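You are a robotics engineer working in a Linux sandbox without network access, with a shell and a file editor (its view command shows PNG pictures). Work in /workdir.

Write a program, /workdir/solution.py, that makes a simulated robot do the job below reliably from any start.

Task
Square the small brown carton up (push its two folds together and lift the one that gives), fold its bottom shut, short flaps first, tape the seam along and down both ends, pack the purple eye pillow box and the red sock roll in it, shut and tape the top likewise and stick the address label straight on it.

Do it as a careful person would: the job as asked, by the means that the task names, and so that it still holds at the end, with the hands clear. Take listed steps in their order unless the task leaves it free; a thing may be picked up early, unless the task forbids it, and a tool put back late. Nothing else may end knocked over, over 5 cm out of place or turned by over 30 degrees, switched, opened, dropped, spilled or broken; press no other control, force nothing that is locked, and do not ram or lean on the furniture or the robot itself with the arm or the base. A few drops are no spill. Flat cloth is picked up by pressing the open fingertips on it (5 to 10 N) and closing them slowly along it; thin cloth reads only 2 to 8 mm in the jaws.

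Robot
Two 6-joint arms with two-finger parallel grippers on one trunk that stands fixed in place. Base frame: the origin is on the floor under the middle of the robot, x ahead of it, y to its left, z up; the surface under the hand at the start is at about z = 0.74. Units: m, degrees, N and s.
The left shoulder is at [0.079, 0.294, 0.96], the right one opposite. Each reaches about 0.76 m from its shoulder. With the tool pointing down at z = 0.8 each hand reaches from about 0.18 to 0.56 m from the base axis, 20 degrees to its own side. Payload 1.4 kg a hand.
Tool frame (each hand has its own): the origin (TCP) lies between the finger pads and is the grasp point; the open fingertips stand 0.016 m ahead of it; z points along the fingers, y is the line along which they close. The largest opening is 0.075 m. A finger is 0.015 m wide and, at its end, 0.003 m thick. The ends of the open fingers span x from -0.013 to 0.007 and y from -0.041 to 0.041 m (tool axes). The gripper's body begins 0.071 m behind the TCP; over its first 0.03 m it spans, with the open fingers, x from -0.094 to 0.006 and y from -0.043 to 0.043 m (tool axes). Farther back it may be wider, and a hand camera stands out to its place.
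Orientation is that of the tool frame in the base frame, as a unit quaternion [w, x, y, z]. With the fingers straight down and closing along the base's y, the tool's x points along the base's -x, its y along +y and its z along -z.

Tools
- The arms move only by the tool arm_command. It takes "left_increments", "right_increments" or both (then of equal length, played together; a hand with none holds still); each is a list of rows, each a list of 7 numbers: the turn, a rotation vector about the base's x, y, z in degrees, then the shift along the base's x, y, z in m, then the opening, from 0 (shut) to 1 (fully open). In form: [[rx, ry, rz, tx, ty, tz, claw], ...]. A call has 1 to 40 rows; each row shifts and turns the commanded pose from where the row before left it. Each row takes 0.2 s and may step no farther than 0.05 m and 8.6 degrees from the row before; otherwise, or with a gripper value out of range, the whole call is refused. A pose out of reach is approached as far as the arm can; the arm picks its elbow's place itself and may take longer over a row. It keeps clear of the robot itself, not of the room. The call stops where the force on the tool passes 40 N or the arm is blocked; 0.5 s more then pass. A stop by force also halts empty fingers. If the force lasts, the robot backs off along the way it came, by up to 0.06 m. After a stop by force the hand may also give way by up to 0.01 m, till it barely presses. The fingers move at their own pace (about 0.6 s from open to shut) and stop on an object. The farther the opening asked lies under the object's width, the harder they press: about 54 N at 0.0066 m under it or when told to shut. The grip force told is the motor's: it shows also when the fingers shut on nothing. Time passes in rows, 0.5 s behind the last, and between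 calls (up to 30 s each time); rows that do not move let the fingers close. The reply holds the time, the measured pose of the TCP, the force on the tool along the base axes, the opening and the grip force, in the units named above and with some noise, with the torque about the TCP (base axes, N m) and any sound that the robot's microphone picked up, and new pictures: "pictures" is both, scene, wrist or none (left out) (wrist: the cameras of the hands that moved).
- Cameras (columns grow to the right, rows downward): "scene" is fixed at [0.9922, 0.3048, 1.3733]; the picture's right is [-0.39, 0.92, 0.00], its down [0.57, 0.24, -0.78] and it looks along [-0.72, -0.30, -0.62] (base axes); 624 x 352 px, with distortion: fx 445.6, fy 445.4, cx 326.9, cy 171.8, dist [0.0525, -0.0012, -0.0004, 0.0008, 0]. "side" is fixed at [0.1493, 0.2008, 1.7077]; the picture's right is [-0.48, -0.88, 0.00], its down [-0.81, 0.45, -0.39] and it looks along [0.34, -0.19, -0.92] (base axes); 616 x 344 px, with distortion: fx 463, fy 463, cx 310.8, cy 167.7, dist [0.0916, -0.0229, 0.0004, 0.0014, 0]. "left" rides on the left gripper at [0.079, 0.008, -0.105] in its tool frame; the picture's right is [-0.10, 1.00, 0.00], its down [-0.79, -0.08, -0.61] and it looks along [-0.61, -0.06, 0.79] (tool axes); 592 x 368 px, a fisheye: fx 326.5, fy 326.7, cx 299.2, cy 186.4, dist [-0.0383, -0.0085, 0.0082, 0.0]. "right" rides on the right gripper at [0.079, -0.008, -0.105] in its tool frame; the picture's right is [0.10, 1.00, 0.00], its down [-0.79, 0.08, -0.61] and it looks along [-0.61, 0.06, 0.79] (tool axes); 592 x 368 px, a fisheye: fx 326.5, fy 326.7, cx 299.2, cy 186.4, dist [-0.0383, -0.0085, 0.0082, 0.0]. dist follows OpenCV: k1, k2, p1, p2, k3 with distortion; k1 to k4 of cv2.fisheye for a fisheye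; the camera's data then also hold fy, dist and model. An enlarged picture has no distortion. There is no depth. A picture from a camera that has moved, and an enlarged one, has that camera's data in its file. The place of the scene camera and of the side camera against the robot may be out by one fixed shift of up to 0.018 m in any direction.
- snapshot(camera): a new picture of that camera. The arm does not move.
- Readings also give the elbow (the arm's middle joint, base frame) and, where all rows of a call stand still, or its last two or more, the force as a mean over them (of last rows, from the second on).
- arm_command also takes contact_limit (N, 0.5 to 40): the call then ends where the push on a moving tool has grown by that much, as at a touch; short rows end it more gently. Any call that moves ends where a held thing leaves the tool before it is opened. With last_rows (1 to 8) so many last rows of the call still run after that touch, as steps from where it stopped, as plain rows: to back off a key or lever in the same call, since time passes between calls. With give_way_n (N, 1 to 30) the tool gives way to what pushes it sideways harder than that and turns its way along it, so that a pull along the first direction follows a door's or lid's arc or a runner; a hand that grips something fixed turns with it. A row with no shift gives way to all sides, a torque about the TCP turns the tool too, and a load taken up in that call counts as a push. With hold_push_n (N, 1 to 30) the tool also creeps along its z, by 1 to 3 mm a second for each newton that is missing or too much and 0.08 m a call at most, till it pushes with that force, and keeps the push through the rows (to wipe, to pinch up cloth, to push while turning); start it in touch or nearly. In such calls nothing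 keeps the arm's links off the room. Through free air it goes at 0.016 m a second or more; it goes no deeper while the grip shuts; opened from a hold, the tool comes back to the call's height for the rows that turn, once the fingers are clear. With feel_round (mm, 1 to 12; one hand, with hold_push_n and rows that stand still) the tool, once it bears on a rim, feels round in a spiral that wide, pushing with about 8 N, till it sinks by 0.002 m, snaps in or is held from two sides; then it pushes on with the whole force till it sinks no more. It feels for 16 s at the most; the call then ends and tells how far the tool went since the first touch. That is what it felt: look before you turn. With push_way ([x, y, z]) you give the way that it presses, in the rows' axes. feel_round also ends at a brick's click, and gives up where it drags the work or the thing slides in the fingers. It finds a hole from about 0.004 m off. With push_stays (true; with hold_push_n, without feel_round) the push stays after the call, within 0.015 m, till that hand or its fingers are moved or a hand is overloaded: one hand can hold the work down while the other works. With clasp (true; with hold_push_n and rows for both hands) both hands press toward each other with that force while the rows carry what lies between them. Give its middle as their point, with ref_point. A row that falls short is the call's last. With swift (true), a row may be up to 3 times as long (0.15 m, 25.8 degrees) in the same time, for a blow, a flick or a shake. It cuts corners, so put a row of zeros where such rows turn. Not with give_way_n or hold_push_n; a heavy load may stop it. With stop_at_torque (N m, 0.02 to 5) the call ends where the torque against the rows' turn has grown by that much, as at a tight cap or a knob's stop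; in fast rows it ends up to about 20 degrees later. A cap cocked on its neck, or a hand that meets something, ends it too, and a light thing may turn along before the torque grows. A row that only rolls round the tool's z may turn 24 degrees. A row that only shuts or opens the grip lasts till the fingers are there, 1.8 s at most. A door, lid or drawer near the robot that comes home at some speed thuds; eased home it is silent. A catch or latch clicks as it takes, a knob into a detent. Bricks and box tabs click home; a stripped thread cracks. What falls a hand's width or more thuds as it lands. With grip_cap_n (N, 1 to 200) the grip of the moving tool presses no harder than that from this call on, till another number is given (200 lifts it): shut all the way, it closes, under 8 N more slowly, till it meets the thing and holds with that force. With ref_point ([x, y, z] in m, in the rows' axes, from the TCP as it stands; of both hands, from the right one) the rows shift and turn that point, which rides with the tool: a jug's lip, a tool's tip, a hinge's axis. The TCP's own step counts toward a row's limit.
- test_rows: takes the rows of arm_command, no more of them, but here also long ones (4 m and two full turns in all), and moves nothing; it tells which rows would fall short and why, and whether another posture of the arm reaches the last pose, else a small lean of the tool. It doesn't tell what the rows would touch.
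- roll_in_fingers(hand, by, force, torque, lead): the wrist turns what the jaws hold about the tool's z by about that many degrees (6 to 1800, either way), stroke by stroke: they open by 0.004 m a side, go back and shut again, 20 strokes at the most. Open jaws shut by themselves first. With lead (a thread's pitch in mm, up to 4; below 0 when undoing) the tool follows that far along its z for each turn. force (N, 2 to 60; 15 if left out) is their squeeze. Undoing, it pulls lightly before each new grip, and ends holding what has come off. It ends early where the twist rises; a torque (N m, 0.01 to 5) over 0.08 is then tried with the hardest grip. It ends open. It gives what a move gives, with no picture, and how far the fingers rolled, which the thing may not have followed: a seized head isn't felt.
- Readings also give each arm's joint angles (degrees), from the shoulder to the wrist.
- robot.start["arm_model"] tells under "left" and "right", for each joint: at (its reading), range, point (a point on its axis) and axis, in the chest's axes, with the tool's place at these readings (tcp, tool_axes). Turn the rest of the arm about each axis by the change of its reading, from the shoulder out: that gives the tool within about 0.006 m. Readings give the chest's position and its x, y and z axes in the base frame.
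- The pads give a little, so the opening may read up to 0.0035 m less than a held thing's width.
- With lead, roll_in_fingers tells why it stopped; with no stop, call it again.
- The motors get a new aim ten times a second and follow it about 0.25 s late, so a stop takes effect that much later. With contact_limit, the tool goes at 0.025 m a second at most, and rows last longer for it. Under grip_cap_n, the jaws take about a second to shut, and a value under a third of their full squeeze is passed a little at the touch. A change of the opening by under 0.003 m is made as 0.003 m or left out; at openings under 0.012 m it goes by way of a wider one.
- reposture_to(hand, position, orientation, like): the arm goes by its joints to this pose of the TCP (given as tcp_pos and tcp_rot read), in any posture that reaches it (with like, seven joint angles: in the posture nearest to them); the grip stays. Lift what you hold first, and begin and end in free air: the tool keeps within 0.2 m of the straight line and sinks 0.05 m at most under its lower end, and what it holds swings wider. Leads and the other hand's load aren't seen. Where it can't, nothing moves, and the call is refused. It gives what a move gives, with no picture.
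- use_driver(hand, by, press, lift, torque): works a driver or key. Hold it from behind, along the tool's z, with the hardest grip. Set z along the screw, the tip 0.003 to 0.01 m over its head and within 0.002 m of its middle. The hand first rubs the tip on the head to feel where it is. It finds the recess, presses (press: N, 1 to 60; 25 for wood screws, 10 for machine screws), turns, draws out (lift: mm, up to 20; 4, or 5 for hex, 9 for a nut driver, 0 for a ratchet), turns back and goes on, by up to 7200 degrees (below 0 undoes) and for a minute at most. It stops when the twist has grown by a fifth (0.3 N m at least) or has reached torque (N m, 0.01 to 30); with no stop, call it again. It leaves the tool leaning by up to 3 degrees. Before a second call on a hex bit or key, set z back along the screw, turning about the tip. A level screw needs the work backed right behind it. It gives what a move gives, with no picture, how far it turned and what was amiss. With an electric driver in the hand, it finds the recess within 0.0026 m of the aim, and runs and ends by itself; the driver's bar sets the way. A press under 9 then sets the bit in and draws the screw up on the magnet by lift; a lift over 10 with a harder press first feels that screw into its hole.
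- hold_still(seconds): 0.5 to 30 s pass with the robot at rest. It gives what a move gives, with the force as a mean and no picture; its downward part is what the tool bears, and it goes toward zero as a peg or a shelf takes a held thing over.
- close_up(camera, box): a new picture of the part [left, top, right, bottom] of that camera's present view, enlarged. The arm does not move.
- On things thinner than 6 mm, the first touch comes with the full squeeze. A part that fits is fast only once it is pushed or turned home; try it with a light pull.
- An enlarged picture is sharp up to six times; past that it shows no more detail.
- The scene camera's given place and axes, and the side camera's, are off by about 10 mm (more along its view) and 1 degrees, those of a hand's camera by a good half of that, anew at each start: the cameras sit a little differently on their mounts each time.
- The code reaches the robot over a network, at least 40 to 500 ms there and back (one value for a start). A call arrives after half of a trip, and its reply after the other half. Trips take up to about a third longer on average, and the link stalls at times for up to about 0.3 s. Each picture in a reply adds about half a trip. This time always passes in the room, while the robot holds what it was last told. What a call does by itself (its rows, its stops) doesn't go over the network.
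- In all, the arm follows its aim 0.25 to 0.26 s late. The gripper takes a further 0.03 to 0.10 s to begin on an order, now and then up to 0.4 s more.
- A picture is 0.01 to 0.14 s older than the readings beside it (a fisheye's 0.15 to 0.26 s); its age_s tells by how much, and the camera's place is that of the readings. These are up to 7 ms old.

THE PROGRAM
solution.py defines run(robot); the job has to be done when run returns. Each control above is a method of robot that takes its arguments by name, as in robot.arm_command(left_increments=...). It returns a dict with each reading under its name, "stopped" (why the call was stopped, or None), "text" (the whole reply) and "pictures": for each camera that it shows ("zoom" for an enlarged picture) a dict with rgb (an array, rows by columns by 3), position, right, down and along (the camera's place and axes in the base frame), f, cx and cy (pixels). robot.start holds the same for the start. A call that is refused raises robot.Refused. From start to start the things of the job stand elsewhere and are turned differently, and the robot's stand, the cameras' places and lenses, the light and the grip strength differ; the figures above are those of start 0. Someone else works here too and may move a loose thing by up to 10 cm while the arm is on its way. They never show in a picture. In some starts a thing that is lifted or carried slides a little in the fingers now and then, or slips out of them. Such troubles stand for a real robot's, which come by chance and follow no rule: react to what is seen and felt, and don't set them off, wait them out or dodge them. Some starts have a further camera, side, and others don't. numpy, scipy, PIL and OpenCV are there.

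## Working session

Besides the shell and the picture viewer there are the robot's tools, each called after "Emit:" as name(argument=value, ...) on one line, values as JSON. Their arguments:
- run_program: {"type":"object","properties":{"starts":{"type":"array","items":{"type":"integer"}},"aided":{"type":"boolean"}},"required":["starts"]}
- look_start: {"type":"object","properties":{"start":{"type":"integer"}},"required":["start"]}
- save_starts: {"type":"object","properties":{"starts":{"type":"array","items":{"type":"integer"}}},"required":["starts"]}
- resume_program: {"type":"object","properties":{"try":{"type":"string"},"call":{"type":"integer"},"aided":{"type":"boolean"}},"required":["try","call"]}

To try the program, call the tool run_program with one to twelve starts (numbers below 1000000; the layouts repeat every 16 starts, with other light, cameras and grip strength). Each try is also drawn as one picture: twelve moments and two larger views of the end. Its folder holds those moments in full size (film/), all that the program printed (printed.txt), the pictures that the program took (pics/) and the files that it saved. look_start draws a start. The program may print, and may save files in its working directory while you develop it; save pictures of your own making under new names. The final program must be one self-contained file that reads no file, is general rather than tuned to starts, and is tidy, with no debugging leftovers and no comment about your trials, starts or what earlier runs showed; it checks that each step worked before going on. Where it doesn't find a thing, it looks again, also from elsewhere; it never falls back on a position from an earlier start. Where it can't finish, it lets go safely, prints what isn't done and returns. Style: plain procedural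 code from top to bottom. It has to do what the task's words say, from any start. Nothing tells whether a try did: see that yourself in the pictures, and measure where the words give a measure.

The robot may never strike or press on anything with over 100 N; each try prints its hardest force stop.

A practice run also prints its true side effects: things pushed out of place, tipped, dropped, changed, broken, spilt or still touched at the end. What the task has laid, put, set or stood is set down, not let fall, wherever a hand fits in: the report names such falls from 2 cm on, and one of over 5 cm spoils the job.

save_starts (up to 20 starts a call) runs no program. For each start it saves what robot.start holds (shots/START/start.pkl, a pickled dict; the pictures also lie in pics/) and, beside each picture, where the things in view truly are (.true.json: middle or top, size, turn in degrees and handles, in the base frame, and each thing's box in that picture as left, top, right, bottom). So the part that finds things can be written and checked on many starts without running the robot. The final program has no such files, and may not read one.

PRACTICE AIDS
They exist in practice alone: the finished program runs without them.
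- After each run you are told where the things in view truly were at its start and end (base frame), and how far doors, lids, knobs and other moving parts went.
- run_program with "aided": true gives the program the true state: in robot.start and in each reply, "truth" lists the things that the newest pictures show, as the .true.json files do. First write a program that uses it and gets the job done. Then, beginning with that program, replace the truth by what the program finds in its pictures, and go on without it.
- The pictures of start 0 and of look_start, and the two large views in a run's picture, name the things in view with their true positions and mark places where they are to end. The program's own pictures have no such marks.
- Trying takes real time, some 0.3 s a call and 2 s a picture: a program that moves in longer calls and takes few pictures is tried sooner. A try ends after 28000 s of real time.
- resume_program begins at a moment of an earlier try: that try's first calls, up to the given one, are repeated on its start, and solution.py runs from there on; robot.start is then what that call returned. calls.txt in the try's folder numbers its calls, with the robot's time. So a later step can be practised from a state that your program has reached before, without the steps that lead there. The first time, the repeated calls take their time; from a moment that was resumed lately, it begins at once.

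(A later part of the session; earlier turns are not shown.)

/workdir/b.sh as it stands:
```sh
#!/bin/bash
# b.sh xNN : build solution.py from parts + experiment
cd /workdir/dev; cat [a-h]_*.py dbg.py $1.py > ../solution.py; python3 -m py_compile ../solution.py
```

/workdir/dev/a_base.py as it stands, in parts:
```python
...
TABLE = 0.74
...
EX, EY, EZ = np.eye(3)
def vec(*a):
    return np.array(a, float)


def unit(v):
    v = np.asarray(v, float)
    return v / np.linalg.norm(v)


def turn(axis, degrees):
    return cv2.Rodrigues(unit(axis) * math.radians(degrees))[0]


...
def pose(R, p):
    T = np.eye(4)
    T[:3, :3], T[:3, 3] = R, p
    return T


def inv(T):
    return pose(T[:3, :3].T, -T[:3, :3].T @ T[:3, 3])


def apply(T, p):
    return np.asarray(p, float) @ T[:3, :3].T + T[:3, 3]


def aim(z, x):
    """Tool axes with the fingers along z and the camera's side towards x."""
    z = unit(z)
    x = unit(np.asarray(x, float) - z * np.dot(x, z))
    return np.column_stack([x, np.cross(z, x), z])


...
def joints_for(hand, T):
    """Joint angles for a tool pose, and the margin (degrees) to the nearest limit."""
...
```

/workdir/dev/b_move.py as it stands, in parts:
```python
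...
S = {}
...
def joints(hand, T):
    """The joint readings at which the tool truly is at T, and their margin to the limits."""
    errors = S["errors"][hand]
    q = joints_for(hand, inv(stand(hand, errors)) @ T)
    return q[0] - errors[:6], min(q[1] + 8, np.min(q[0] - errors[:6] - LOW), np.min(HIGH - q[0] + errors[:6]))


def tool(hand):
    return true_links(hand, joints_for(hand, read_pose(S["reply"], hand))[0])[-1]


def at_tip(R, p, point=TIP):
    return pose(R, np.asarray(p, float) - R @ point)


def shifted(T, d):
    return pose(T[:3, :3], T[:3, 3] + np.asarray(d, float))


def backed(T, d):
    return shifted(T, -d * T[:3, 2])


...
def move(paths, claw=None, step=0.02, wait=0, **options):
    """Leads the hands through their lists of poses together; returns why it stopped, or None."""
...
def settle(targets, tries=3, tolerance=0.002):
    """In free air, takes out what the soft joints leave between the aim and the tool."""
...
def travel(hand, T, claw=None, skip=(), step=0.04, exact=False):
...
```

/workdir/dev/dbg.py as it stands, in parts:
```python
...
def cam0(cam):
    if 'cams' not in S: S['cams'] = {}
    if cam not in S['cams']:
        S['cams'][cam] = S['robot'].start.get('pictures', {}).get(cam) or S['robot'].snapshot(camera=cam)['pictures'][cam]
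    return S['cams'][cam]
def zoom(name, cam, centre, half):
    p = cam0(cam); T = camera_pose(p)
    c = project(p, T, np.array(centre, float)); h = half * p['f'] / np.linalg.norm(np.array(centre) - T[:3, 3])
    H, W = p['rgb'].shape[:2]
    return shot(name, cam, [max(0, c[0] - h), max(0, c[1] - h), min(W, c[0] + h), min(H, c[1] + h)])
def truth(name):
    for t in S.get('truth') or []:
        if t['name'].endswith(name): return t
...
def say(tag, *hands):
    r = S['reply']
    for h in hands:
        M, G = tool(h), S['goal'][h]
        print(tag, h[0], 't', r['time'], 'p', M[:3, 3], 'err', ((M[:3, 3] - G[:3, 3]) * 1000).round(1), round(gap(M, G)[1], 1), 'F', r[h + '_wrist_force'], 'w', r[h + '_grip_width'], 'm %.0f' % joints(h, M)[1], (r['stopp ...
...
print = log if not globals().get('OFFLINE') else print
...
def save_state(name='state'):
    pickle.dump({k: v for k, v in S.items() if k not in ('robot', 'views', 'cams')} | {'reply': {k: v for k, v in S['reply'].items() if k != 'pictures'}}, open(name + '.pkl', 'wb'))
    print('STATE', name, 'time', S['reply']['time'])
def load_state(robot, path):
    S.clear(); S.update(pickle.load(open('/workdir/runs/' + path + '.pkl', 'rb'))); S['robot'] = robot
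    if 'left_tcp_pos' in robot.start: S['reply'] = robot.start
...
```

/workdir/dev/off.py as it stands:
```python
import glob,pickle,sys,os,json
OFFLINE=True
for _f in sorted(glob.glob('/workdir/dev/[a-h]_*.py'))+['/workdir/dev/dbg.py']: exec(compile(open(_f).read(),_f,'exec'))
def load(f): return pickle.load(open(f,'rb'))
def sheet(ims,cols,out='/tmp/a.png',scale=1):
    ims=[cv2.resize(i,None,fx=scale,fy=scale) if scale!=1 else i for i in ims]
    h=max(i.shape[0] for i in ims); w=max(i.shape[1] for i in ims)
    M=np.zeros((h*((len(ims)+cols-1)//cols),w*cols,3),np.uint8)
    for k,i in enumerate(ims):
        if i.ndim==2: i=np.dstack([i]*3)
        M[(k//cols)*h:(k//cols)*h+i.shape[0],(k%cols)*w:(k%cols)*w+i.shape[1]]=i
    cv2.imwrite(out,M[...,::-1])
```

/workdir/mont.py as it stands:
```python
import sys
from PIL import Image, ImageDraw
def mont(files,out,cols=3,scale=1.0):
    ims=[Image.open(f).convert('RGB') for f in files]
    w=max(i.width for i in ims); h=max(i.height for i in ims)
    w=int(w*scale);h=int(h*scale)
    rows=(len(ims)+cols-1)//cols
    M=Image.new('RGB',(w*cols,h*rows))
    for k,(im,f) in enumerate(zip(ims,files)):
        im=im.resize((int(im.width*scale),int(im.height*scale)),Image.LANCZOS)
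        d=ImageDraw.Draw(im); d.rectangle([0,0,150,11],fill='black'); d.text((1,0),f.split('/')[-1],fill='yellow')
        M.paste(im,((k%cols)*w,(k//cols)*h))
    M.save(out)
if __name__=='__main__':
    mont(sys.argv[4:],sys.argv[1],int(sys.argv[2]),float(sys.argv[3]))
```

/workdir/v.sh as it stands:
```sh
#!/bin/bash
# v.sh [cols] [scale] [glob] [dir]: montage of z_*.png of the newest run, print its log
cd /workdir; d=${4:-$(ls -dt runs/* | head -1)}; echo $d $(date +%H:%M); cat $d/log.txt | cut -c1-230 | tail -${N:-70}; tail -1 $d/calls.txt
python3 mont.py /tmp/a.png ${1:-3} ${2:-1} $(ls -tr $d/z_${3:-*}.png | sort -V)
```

```bash
cd /workdir/dev; cat > t11.py <<'EOF'
from off import *
ROLLER=vec(0.141,-0.0495,0)
def gun_at(p,f,g):
    f=unit(f); u=-EZ*math.cos(math.radians(g))-f*math.sin(math.radians(g)); w=np.cross(EZ,f); R=np.column_stack([u,np.cross(w,u),w])
    return pose(R,np.array(p)-R@ROLLER)
def path(c,f): return [(c-f*0.127-EZ*0.06,-10),(c-f*0.127+EZ*0.01,-8),(c+EZ*0.012,20),(c+f*0.127+EZ*0.01,46),(c+f*0.127-EZ*0.06,46),(c+f*0.13-EZ*0.06,25)]
if __name__=='__main__':
  for hand in ('right','left'):
   for flip in (1,-1):
    for beta in (-40,-20,0,20,40,60):
      b=math.radians(beta); H=pose(aim((math.sin(b),0,-math.cos(b)),-EX*flip*math.cos(b)-EZ*flip*math.sin(b)),vec(-0.055,-0.0165,-0.007))
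      best=[]
      for cy in np.arange(-0.12,0.13,0.06):
        for yaw in range(-180,180,15):
            f=turn(EZ,yaw)@-EX; m=99
            for top in (0.918,0.845):
              for p,g in path(vec(0.43,cy,top),f):
                m=min(m,joints_for(hand,gun_at(p,f,g)@H)[1])
                if m<-30: break
              if m<-30: break
            best.append((round(m),float(round(cy,2)),yaw))
      best.sort(reverse=True); print(hand,flip,beta,[x for x in best[:8] if x[0]>-20])
EOF
time python3 t11.py
```

```text
right 1 -40 []
right 1 -20 []
right 1 0 []
right 1 20 []
right 1 40 []
right 1 60 []
right -1 -40 []
right -1 -20 [(-2, 0.12, -45), (-4, 0.12, -30), (-7, 0.06, -45), (-11, 0.12, -60), (-13, 0.06, -30), (-13, 0.0, -45), (-14, 0.12, -15), (-15, 0.06, -60)]
right -1 0 [(34, 0.12, -45), (29, 0.06, -45), (25, 0.12, -30), (25, 0.06, -60), (24, 0.0, -60), (23, -0.06, -60), (20, 0.0, -45), (20, 0.0, -75)]
right -1 20 [(38, -0.06, -45), (37, 0.06, -45), (37, 0.0, -45), (32, -0.12, -45), (30, -0.12, -60), (28, -0.06, -60), (22, 0.0, -60), (22, -0.12, -75)]
right -1 40 [(19, -0.12, -60)]
right -1 60 []
left 1 -40 []
left 1 -20 []
left 1 0 []
left 1 20 []
left 1 40 []
left 1 60 []
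left -1 -40 []
left -1 -20 [(0, -0.12, -135), (-7, -0.12, -150), (-8, -0.06, -135), (-8, -0.12, -120), (-12, -0.06, -120), (-15, 0.0, -120), (-15, -0.12, -165), (-16, 0.0, -135)]
left -1 0 [(32, -0.12, -135), (30, -0.06, -135), (27, -0.12, -150), (25, 0.0, -135), (24, -0.06, -150), (21, 0.12, -120), (20, 0.06, -135), (20, 0.0, -150)]
left -1 20 [(40, 0.0, -120), (38, 0.06, -105), (34, 0.12, -105), (34, -0.06, -135), (32, 0.06, -120), (29, 0.0, -135), (26, 0.12, -90), (25, 0.12, -120)]
left -1 40 [(11, 0.12, -105), (3, 0.06, -120)]
left -1 60 []
real	0m0.795s
user	0m0.924s
sys	0m0.028s
```

```bash
cd /workdir
cat > dev/x10.py <<'EOF'
ROLLER=vec(0.141,-0.0495,0)
def gun_at(p,f,g):
    f=unit(f); u=-EZ*math.cos(math.radians(g))-f*math.sin(math.radians(g)); w=np.cross(EZ,f); R=np.column_stack([u,np.cross(w,u),w])
    return pose(R,np.array(p)-R@ROLLER)
def gunpose():
    t=truth('tape gun'); return pose(turn(EZ,t['yaw']),t['centre'])
def run(robot):
    load_state(robot,'007_start0/state'); cam0('scene'); cam0('side')
    S['things']['clutter']=[(pose(np.eye(3),(0.5,0,TABLE)),vec(0.3,0.8,0.06))]
    G=pose(turn(EZ,5),(0.459,-0.448,0.769))
    b=math.radians(20); H=pose(aim((math.sin(b),0,-math.cos(b)),-EX),vec(-0.055,-0.0165,-0.007))
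    T=G@H; travel('right',backed(T,0.09),0.8,exact=True)
    move({'right':T},step=0.015); settle({'right':T})
    move({},{'right':0},wait=4)
    G=pose(turn(EZ,60),(0.48,-0.46,0.769)); P=G@H
    move({'right':[shifted(T,(0,0,0.07)),shifted(P,(0,0,0.07)),shifted(P,(0,0,0.01))]},step=0.015); say('park','right')
    move({},{'right':0.8},wait=3); move({'right':backed(P,0.1)})
    zoom(0,'side',G[:3,3],0.2); print(truth('tape gun')); G=gunpose()
    b=math.radians(15); H=pose(aim((math.sin(b),0,-math.cos(b)),EX),vec(-0.045,-0.0165,-0.007))
    T=G@H; print(joints('right',T)); travel('right',backed(T,0.09),0.8,exact=True)
    move({'right':T},step=0.015); settle({'right':T}); say('at','right')
    move({},{'right':0},wait=4); H=inv(G)@tool('right')
    move({'right':shifted(T,(0,0,0.15))},step=0.015); say('up','right')
    f=vec(-1,1,0); f=unit(f); p=vec(0.53,-0.19,0.751+0.0125)
    S['things'].pop('clutter'); S['load']['right']=np.array([np.r_[apply(inv(H),c),r] for c,r in (((0.035,0.009,0),0.062),((0.141,-0.05,0),0.03),((-0.14,-0.016,0),0.025))])
    L=at_tip(aim((0.3,-0.5,-1),-EX),(0.47,0.1,0.745)); travel('left',shifted(L,(0,0,0.05)),0.0); move({'left':shifted(L,(0,0,-0.03))})
    A=gun_at(p+(0,0,0.06),f,20)@H; print(joints('right',A))
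    travel('right',A,exact=True); say('vert','right')
    S['H']=H; save_state()
    zoom(1,'scene',p+(0,0,0.15),0.2); print(truth('tape gun'), (tool('right')@inv(H))[:3,3])
    move({'right':gun_at(p+(0,0,-0.025),f,20)@H},step=0.008); say('press','right'); print(apply(tool('right')@inv(H),ROLLER))
    zoom(2,'scene',p+f*0.03,0.08)
    for k,d in enumerate((0.04,0.1,0.17)):
        move({'right':gun_at(p+f*d+(0,0,-0.025),f,20)@H},step=0.008); say('drag','right'); print(S['reply']['right_moment'],apply(tool('right')@inv(H),ROLLER))
        zoom(3+k,'scene',p+f*0.06,0.12)
    move({'right':gun_at(p+f*d+(0,0,0.06),f,20)@H},step=0.008); say('lift','right'); print(S['reply']['right_moment'],apply(tool('right')@inv(H),ROLLER))
    zoom(6,'scene',p+f*0.08+(0,0,0.02),0.12)
    move({'right':gun_at(p+f*(d-0.03),f,20)@H},step=0.008); say('down','right')
    zoom(7,'scene',p+f*0.08+(0,0,0.02),0.12)
    move({'right':gun_at(p+f*(d-0.03)+(0,0,0.05),f,-60)@H},step=0.008); say('tilt','right'); print(S['reply']['right_moment'],apply(tool('right')@inv(H),ROLLER))
    zoom(8,'scene',p+f*0.08+(0,0,0.02),0.12)
    print([t['name'] for t in S['truth'] if 'carton' not in t['name']])
EOF
./b.sh x10
```

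```text
(no output)
```

Emit:
resume_program(try="007_start0", call=39, aided=true)

```text
start 0: the program ran to its end; ended at 163 s after 41 calls; force stops 0; side effects: mail carton left is still touched; mail gun is still touched; picture: runs/017_start0/film.png
truly, at the start (base frame, m): small brown carton middle [0.44, 0.015, 0.742], turned -90.0 degrees; purple eye pillow box middle [0.338, 0.28, 0.758], turned -84.0 degrees; small brown carton inside top [0.395, 0.015, 0.818], turned -90.0 degrees; red sock roll middle [0.37, -0.32, 0.76], turned -86.0 degrees; address label middle [0.52, 0.305, 0.815], turned -90.0 degrees; small brown carton back bottom flap middle [0.351, -0.135, 0.751], turned to 0.0 degrees (shut 90.0, open 0.0); small brown carton back wall middle [0.44, -0.135, 0.751], turned to 178.0 degrees (shut 90.0, open 0.0); small brown carton front bottom flap middle [0.351, 0.015, 0.742], turned to 0.0 degrees (shut 90.0, open 0.0); small brown carton left bottom flap middle [0.355, 0.05, 0.748], turned to 0.0 degrees (shut 90.0, open 0.0); small brown carton left wall middle [0.44, 0.05, 0.748], turned to 2.0 degrees (shut 90.0, open 0.0); label feeder middle [0.546, 0.305, 0.777], turned -90.0 degrees; small brown carton back top flap middle [0.529, -0.135, 0.751], turned to 0.0 degrees (shut 90.0, open 0.0); small brown carton right top flap middle [0.525, -0.17, 0.744], turned to -0.0 degrees (shut 90.0, open 0.0); small brown carton left top flap middle [0.525, 0.05, 0.748], turned to 0.0 degrees (shut 90.0, open 0.0); small brown carton front top flap middle [0.529, 0.015, 0.742], turned to 0.0 degrees (shut 90.0, open 0.0); red tape gun middle [0.459, -0.448, 0.769], turned 5.0 degrees
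truly, at the end (base frame, m): small brown carton middle [0.447, 0.006, 0.742], turned -91.0 degrees; purple eye pillow box middle [0.338, 0.28, 0.758], turned -84.0 degrees; small brown carton inside top [0.402, 0.007, 0.819], turned -91.0 degrees; red sock roll middle [0.37, -0.32, 0.76], turned -86.0 degrees; address label middle [0.52, 0.305, 0.815], turned -90.0 degrees; small brown carton left wall middle [0.448, 0.041, 0.748], turned to 2.0 degrees (shut 90.0, open 0.0); red tape gun middle [0.549, -0.191, 0.869], turned 127.0 degrees; small brown carton left top flap middle [0.532, 0.038, 0.748], turned to 0.0 degrees (shut 90.0, open 0.0); small brown carton front top flap middle [0.535, 0.003, 0.742], turned to 0.0 degrees (shut 90.0, open 0.0); small brown carton left bottom flap middle [0.363, 0.043, 0.748], turned to 0.0 degrees (shut 90.0, open 0.0); small brown carton front bottom flap middle [0.358, 0.008, 0.742], turned to 0.0 degrees (shut 90.0, open 0.0); small brown carton right top flap middle [0.527, -0.182, 0.744], turned to -0.1 degrees (shut 90.0, open 0.0); small brown carton back top flap middle [0.532, -0.147, 0.751], turned to 0.5 degrees (shut 90.0, open 0.0); small brown carton back wall middle [0.443, -0.144, 0.751], turned to 178.0 degrees (shut 90.0, open 0.0); label feeder middle [0.546, 0.305, 0.777], turned -90.0 degrees; carton leaflet middle [0.724, 0.02, 0.873], turned -90.0 degrees
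truly, parts that move: small brown carton back bottom flap turns from 90 (shut) to 0 (open) degrees: 0 at the start, 0 to 0 on the way, 0 at the end; small brown carton back wall turns from 90 (shut) to 0 (open) degrees: 178 at the start, 178 to 178 on the way, 178 at the end; small brown carton front bottom flap turns from 90 (shut) to 0 (open) degrees: 0 at the start, 0 to 0 on the way, 0 at the end; small brown carton left bottom flap turns from 90 (shut) to 0 (open) degrees: 0 at the start, 0 to 0 on the way, 0 at the end; small brown carton left wall turns from 90 (shut) to 0 (open) degrees: 2 at the start, 2 to 2 on the way, 2 at the end; small brown carton back top flap turns from 90 (shut) to 0 (open) degrees: 0 at the start, 0 to 0.5 on the way, 0.5 at the end; small brown carton right top flap turns from 90 (shut) to 0 (open) degrees: -0 at the start, -0.1 to -0 on the way, -0.1 at the end; small brown carton left top flap turns from 90 (shut) to 0 (open) degrees: 0 at the start, 0 to 0 on the way, 0 at the end
```

```bash
cd /workdir; ./v.sh 3 0.7
```

```text
runs/017_start0 21:06
park r t 98.7 p [ 0.4679 -0.5199  0.7673] err [ 1.1 -4.  -4.7] 1.3 F [2.9, -1.3, -2.7] w 0.0218 m 26 
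{'name': 'red tape gun', 'centre': [0.48, -0.467, 0.769], 'size': [0.307, 0.125, 0.058], 'yaw': 60.0, 'tilt': 0, 'foot_top_z': [0.74, 0.798], 'handles': [[0.448, -0.557, 0.769]]}
(array([-38.052 ,  57.0881,  73.9053,  49.5328,  76.9183,  79.5038]), np.float64(38.467235608615844))
at r t 115.9 p [ 0.4708 -0.5159  0.7618] err [-1.  -1.6 -0.2] 0.1 F [2.1, -1.6, -0.3] w 0.0598 m 39 
up r t 120.5 p [ 0.4619 -0.5177  0.8782] err [ -9.8  -3.5 -33.8] 3.6 F [0.2, 0.3, -6.8] w 0.0218 m 14 
(array([ 10.0802,   1.289 , 127.476 , -24.5786,  61.8991, -29.8626]), np.float64(47.52395337150406))
vert r t 137.8 p [ 0.5138 -0.1608  1.0115] err [ 1.4 -0.   0.4] 0.5 F [-0.6, 0.4, -8.0] w 0.0218 m 48 
STATE state time 137.8
{'name': 'red tape gun', 'centre': [0.531, -0.188, 0.972], 'size': [0.307, 0.125, 0.058], 'yaw': -45.0, 'tilt': 90, 'foot_top_z': [0.806, 1.137], 'handles': [[0.498, -0.155, 1.054]]} [ 0.5306 -0.1885  0.9733]
press r t 141.1 p [ 0.5182 -0.1594  0.9527] err [ 5.8  1.3 26.7] 3.8 F [-0.8, 0.1, -0.4] w 0.0218 m 39 
[ 0.5479 -0.1858  0.7663]
drag r t 143.1 p [ 0.4941 -0.1324  0.9523] err [10.   0.1 26.2] 4.9 F [4.1, 0.2, -3.6] w 0.0218 m 34 
[-0.01, 0.21, 0.04] [ 0.5278 -0.1623  0.767 ]
drag r t 145.8 p [ 0.4504 -0.091   0.9506] err [ 8.7 -1.  24.6] 5.6 F [4.2, 1.3, -4.0] w 0.0218 m 28 
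[0.04, 0.07, 0.02] [ 0.4857 -0.1255  0.7665]
drag r t 148.9 p [ 0.4005 -0.0424  0.9489] err [ 8.3 -1.8 22.8] 6.6 F [3.9, 0.9, -1.1] w 0.0218 m 25 
[-0.05, 0.13, 0.08] [ 0.4374 -0.0808  0.7659]
lift r t 152.2 p [ 0.3992 -0.0431  1.0183] err [ 7.  -2.5  7.3] 5.8 F [-0.6, 0.8, -8.3] w 0.0218 m 36 
[0.19, 0.03, 0.01] [ 0.4308 -0.0844  0.8349]
down r t 155.1 p [ 0.4177 -0.0638  0.97  ] err [ 4.3 -2.  19. ] 4.6 F [-2.2, -0.4, -0.5] w 0.0218 m 29 
tilt r t 162.9 p [ 0.5711 -0.2093  0.9109] err [ 7.7  2.4 32.2] 11.6 F [-5.0, 0.8, -3.3] w 0.0218 m 36 
[-0.24, -0.23, -0.09] [ 0.4644 -0.0771  0.8246]
['purple eye pillow box', 'red sock roll', 'address label', 'red tape gun', 'label feeder']
80 163.1 s close_up
```

View /tmp/a.png

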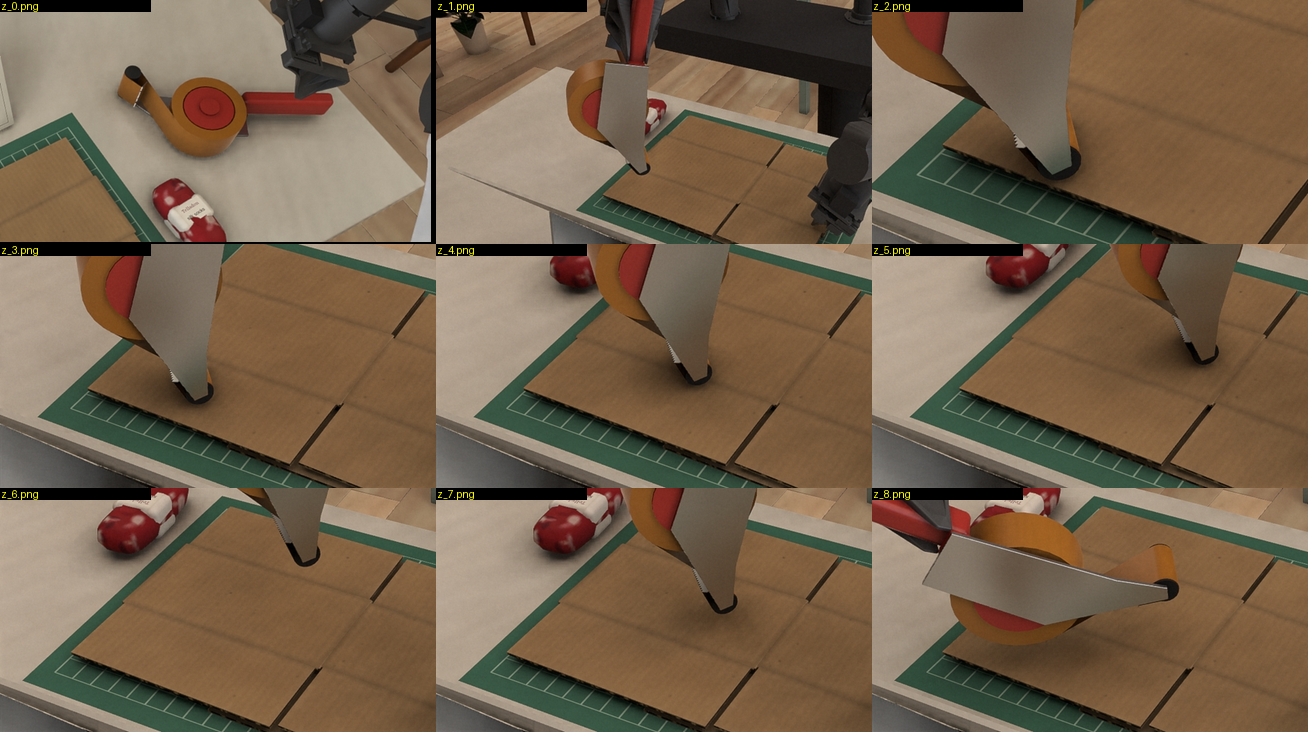

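```bash
cd /workdir; grep -n "137.8" runs/017_start0/calls.txt; cat >> dev/dbg.py <<'EOF'
ROLLER_=vec(0.141,-0.0495,0)
EOF
cat > dev/x11.py <<'EOF'
ROLLER=vec(0.141,-0.0495,0)
def gun_at(p,f,g):
    f=unit(f); u=-EZ*math.cos(math.radians(g))-f*math.sin(math.radians(g)); w=np.cross(EZ,f); R=np.column_stack([u,np.cross(w,u),w])
    return pose(R,np.array(p)-R@ROLLER)
def run(robot):
    load_state(robot,'017_start0/state'); cam0('scene'); H=S['H']
    f=unit((-1,1,0)); p=vec(0.5,-0.19,0.751+0.0125)
    k=0
    for g,deep in ((20,0.06),(50,0.06),(-25,0.05),(75,0.05)):
        A=gun_at(p+(0,0,0.04),f,g)@H; print(joints('right',A)); move({'right':A},step=0.03); settle({'right':A})
        move({'right':gun_at(p+(0,0,-deep),f,g)@H},step=0.01,wait=5); say(f'press {g}','right'); print(apply(tool('right')@inv(H),ROLLER)); print(S['reply']['text'][:200].replace('\n',' '))
        move({'right':gun_at(p+f*0.07+(0,0,-deep),f,g)@H},step=0.006); say('drag','right'); print(S['reply']['right_moment'],apply(tool('right')@inv(H),ROLLER))
        zoom(k,'scene',p+f*0.04,0.1); k+=1
        move({'right':gun_at(p+f*0.08+(0,0,0.04),f,g)@H},step=0.012); say('lift','right')
        zoom(k,'scene',p+f*0.04,0.1); k+=1
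EOF
./b.sh x11
```

```text
65:65 137.8 s arm_command
```

```bash
cd /workdir; ls; ls dev; cat b.sh v.sh
```

```text
__pycache__
b.sh
dev
mont.py
pics
runs
shots
solution.py
start0
v.sh
a_base.py
b_move.py
c_cam.py
d_fit.py
dbg.py
e_cal.py
kin.py
off.py
t1.py
t10.py
t11.py
t2.py
t3.py
t4.py
t5.py
t6.py
t7.py
t8.py
t9.py
t_grid.py
t_kin.py
x01.py
x02.py
x03.py
x04.py
x05.py
x06.py
x07.py
x08.py
x09.py
x10.py
x11.py
#!/bin/bash
# b.sh xNN : build solution.py from parts + experiment
cd /workdir/dev; cat [a-h]_*.py dbg.py $1.py > ../solution.py; python3 -m py_compile ../solution.py
#!/bin/bash
# v.sh [cols] [scale] [glob] [dir]: montage of z_*.png of the newest run, print its log
cd /workdir; d=${4:-$(ls -dt runs/* | head -1)}; echo $d $(date +%H:%M); cat $d/log.txt | cut -c1-230 | tail -${N:-70}; tail -1 $d/calls.txt
python3 mont.py /tmp/a.png ${1:-3} ${2:-1} $(ls -tr $d/z_${3:-*}.png | sort -V)
```

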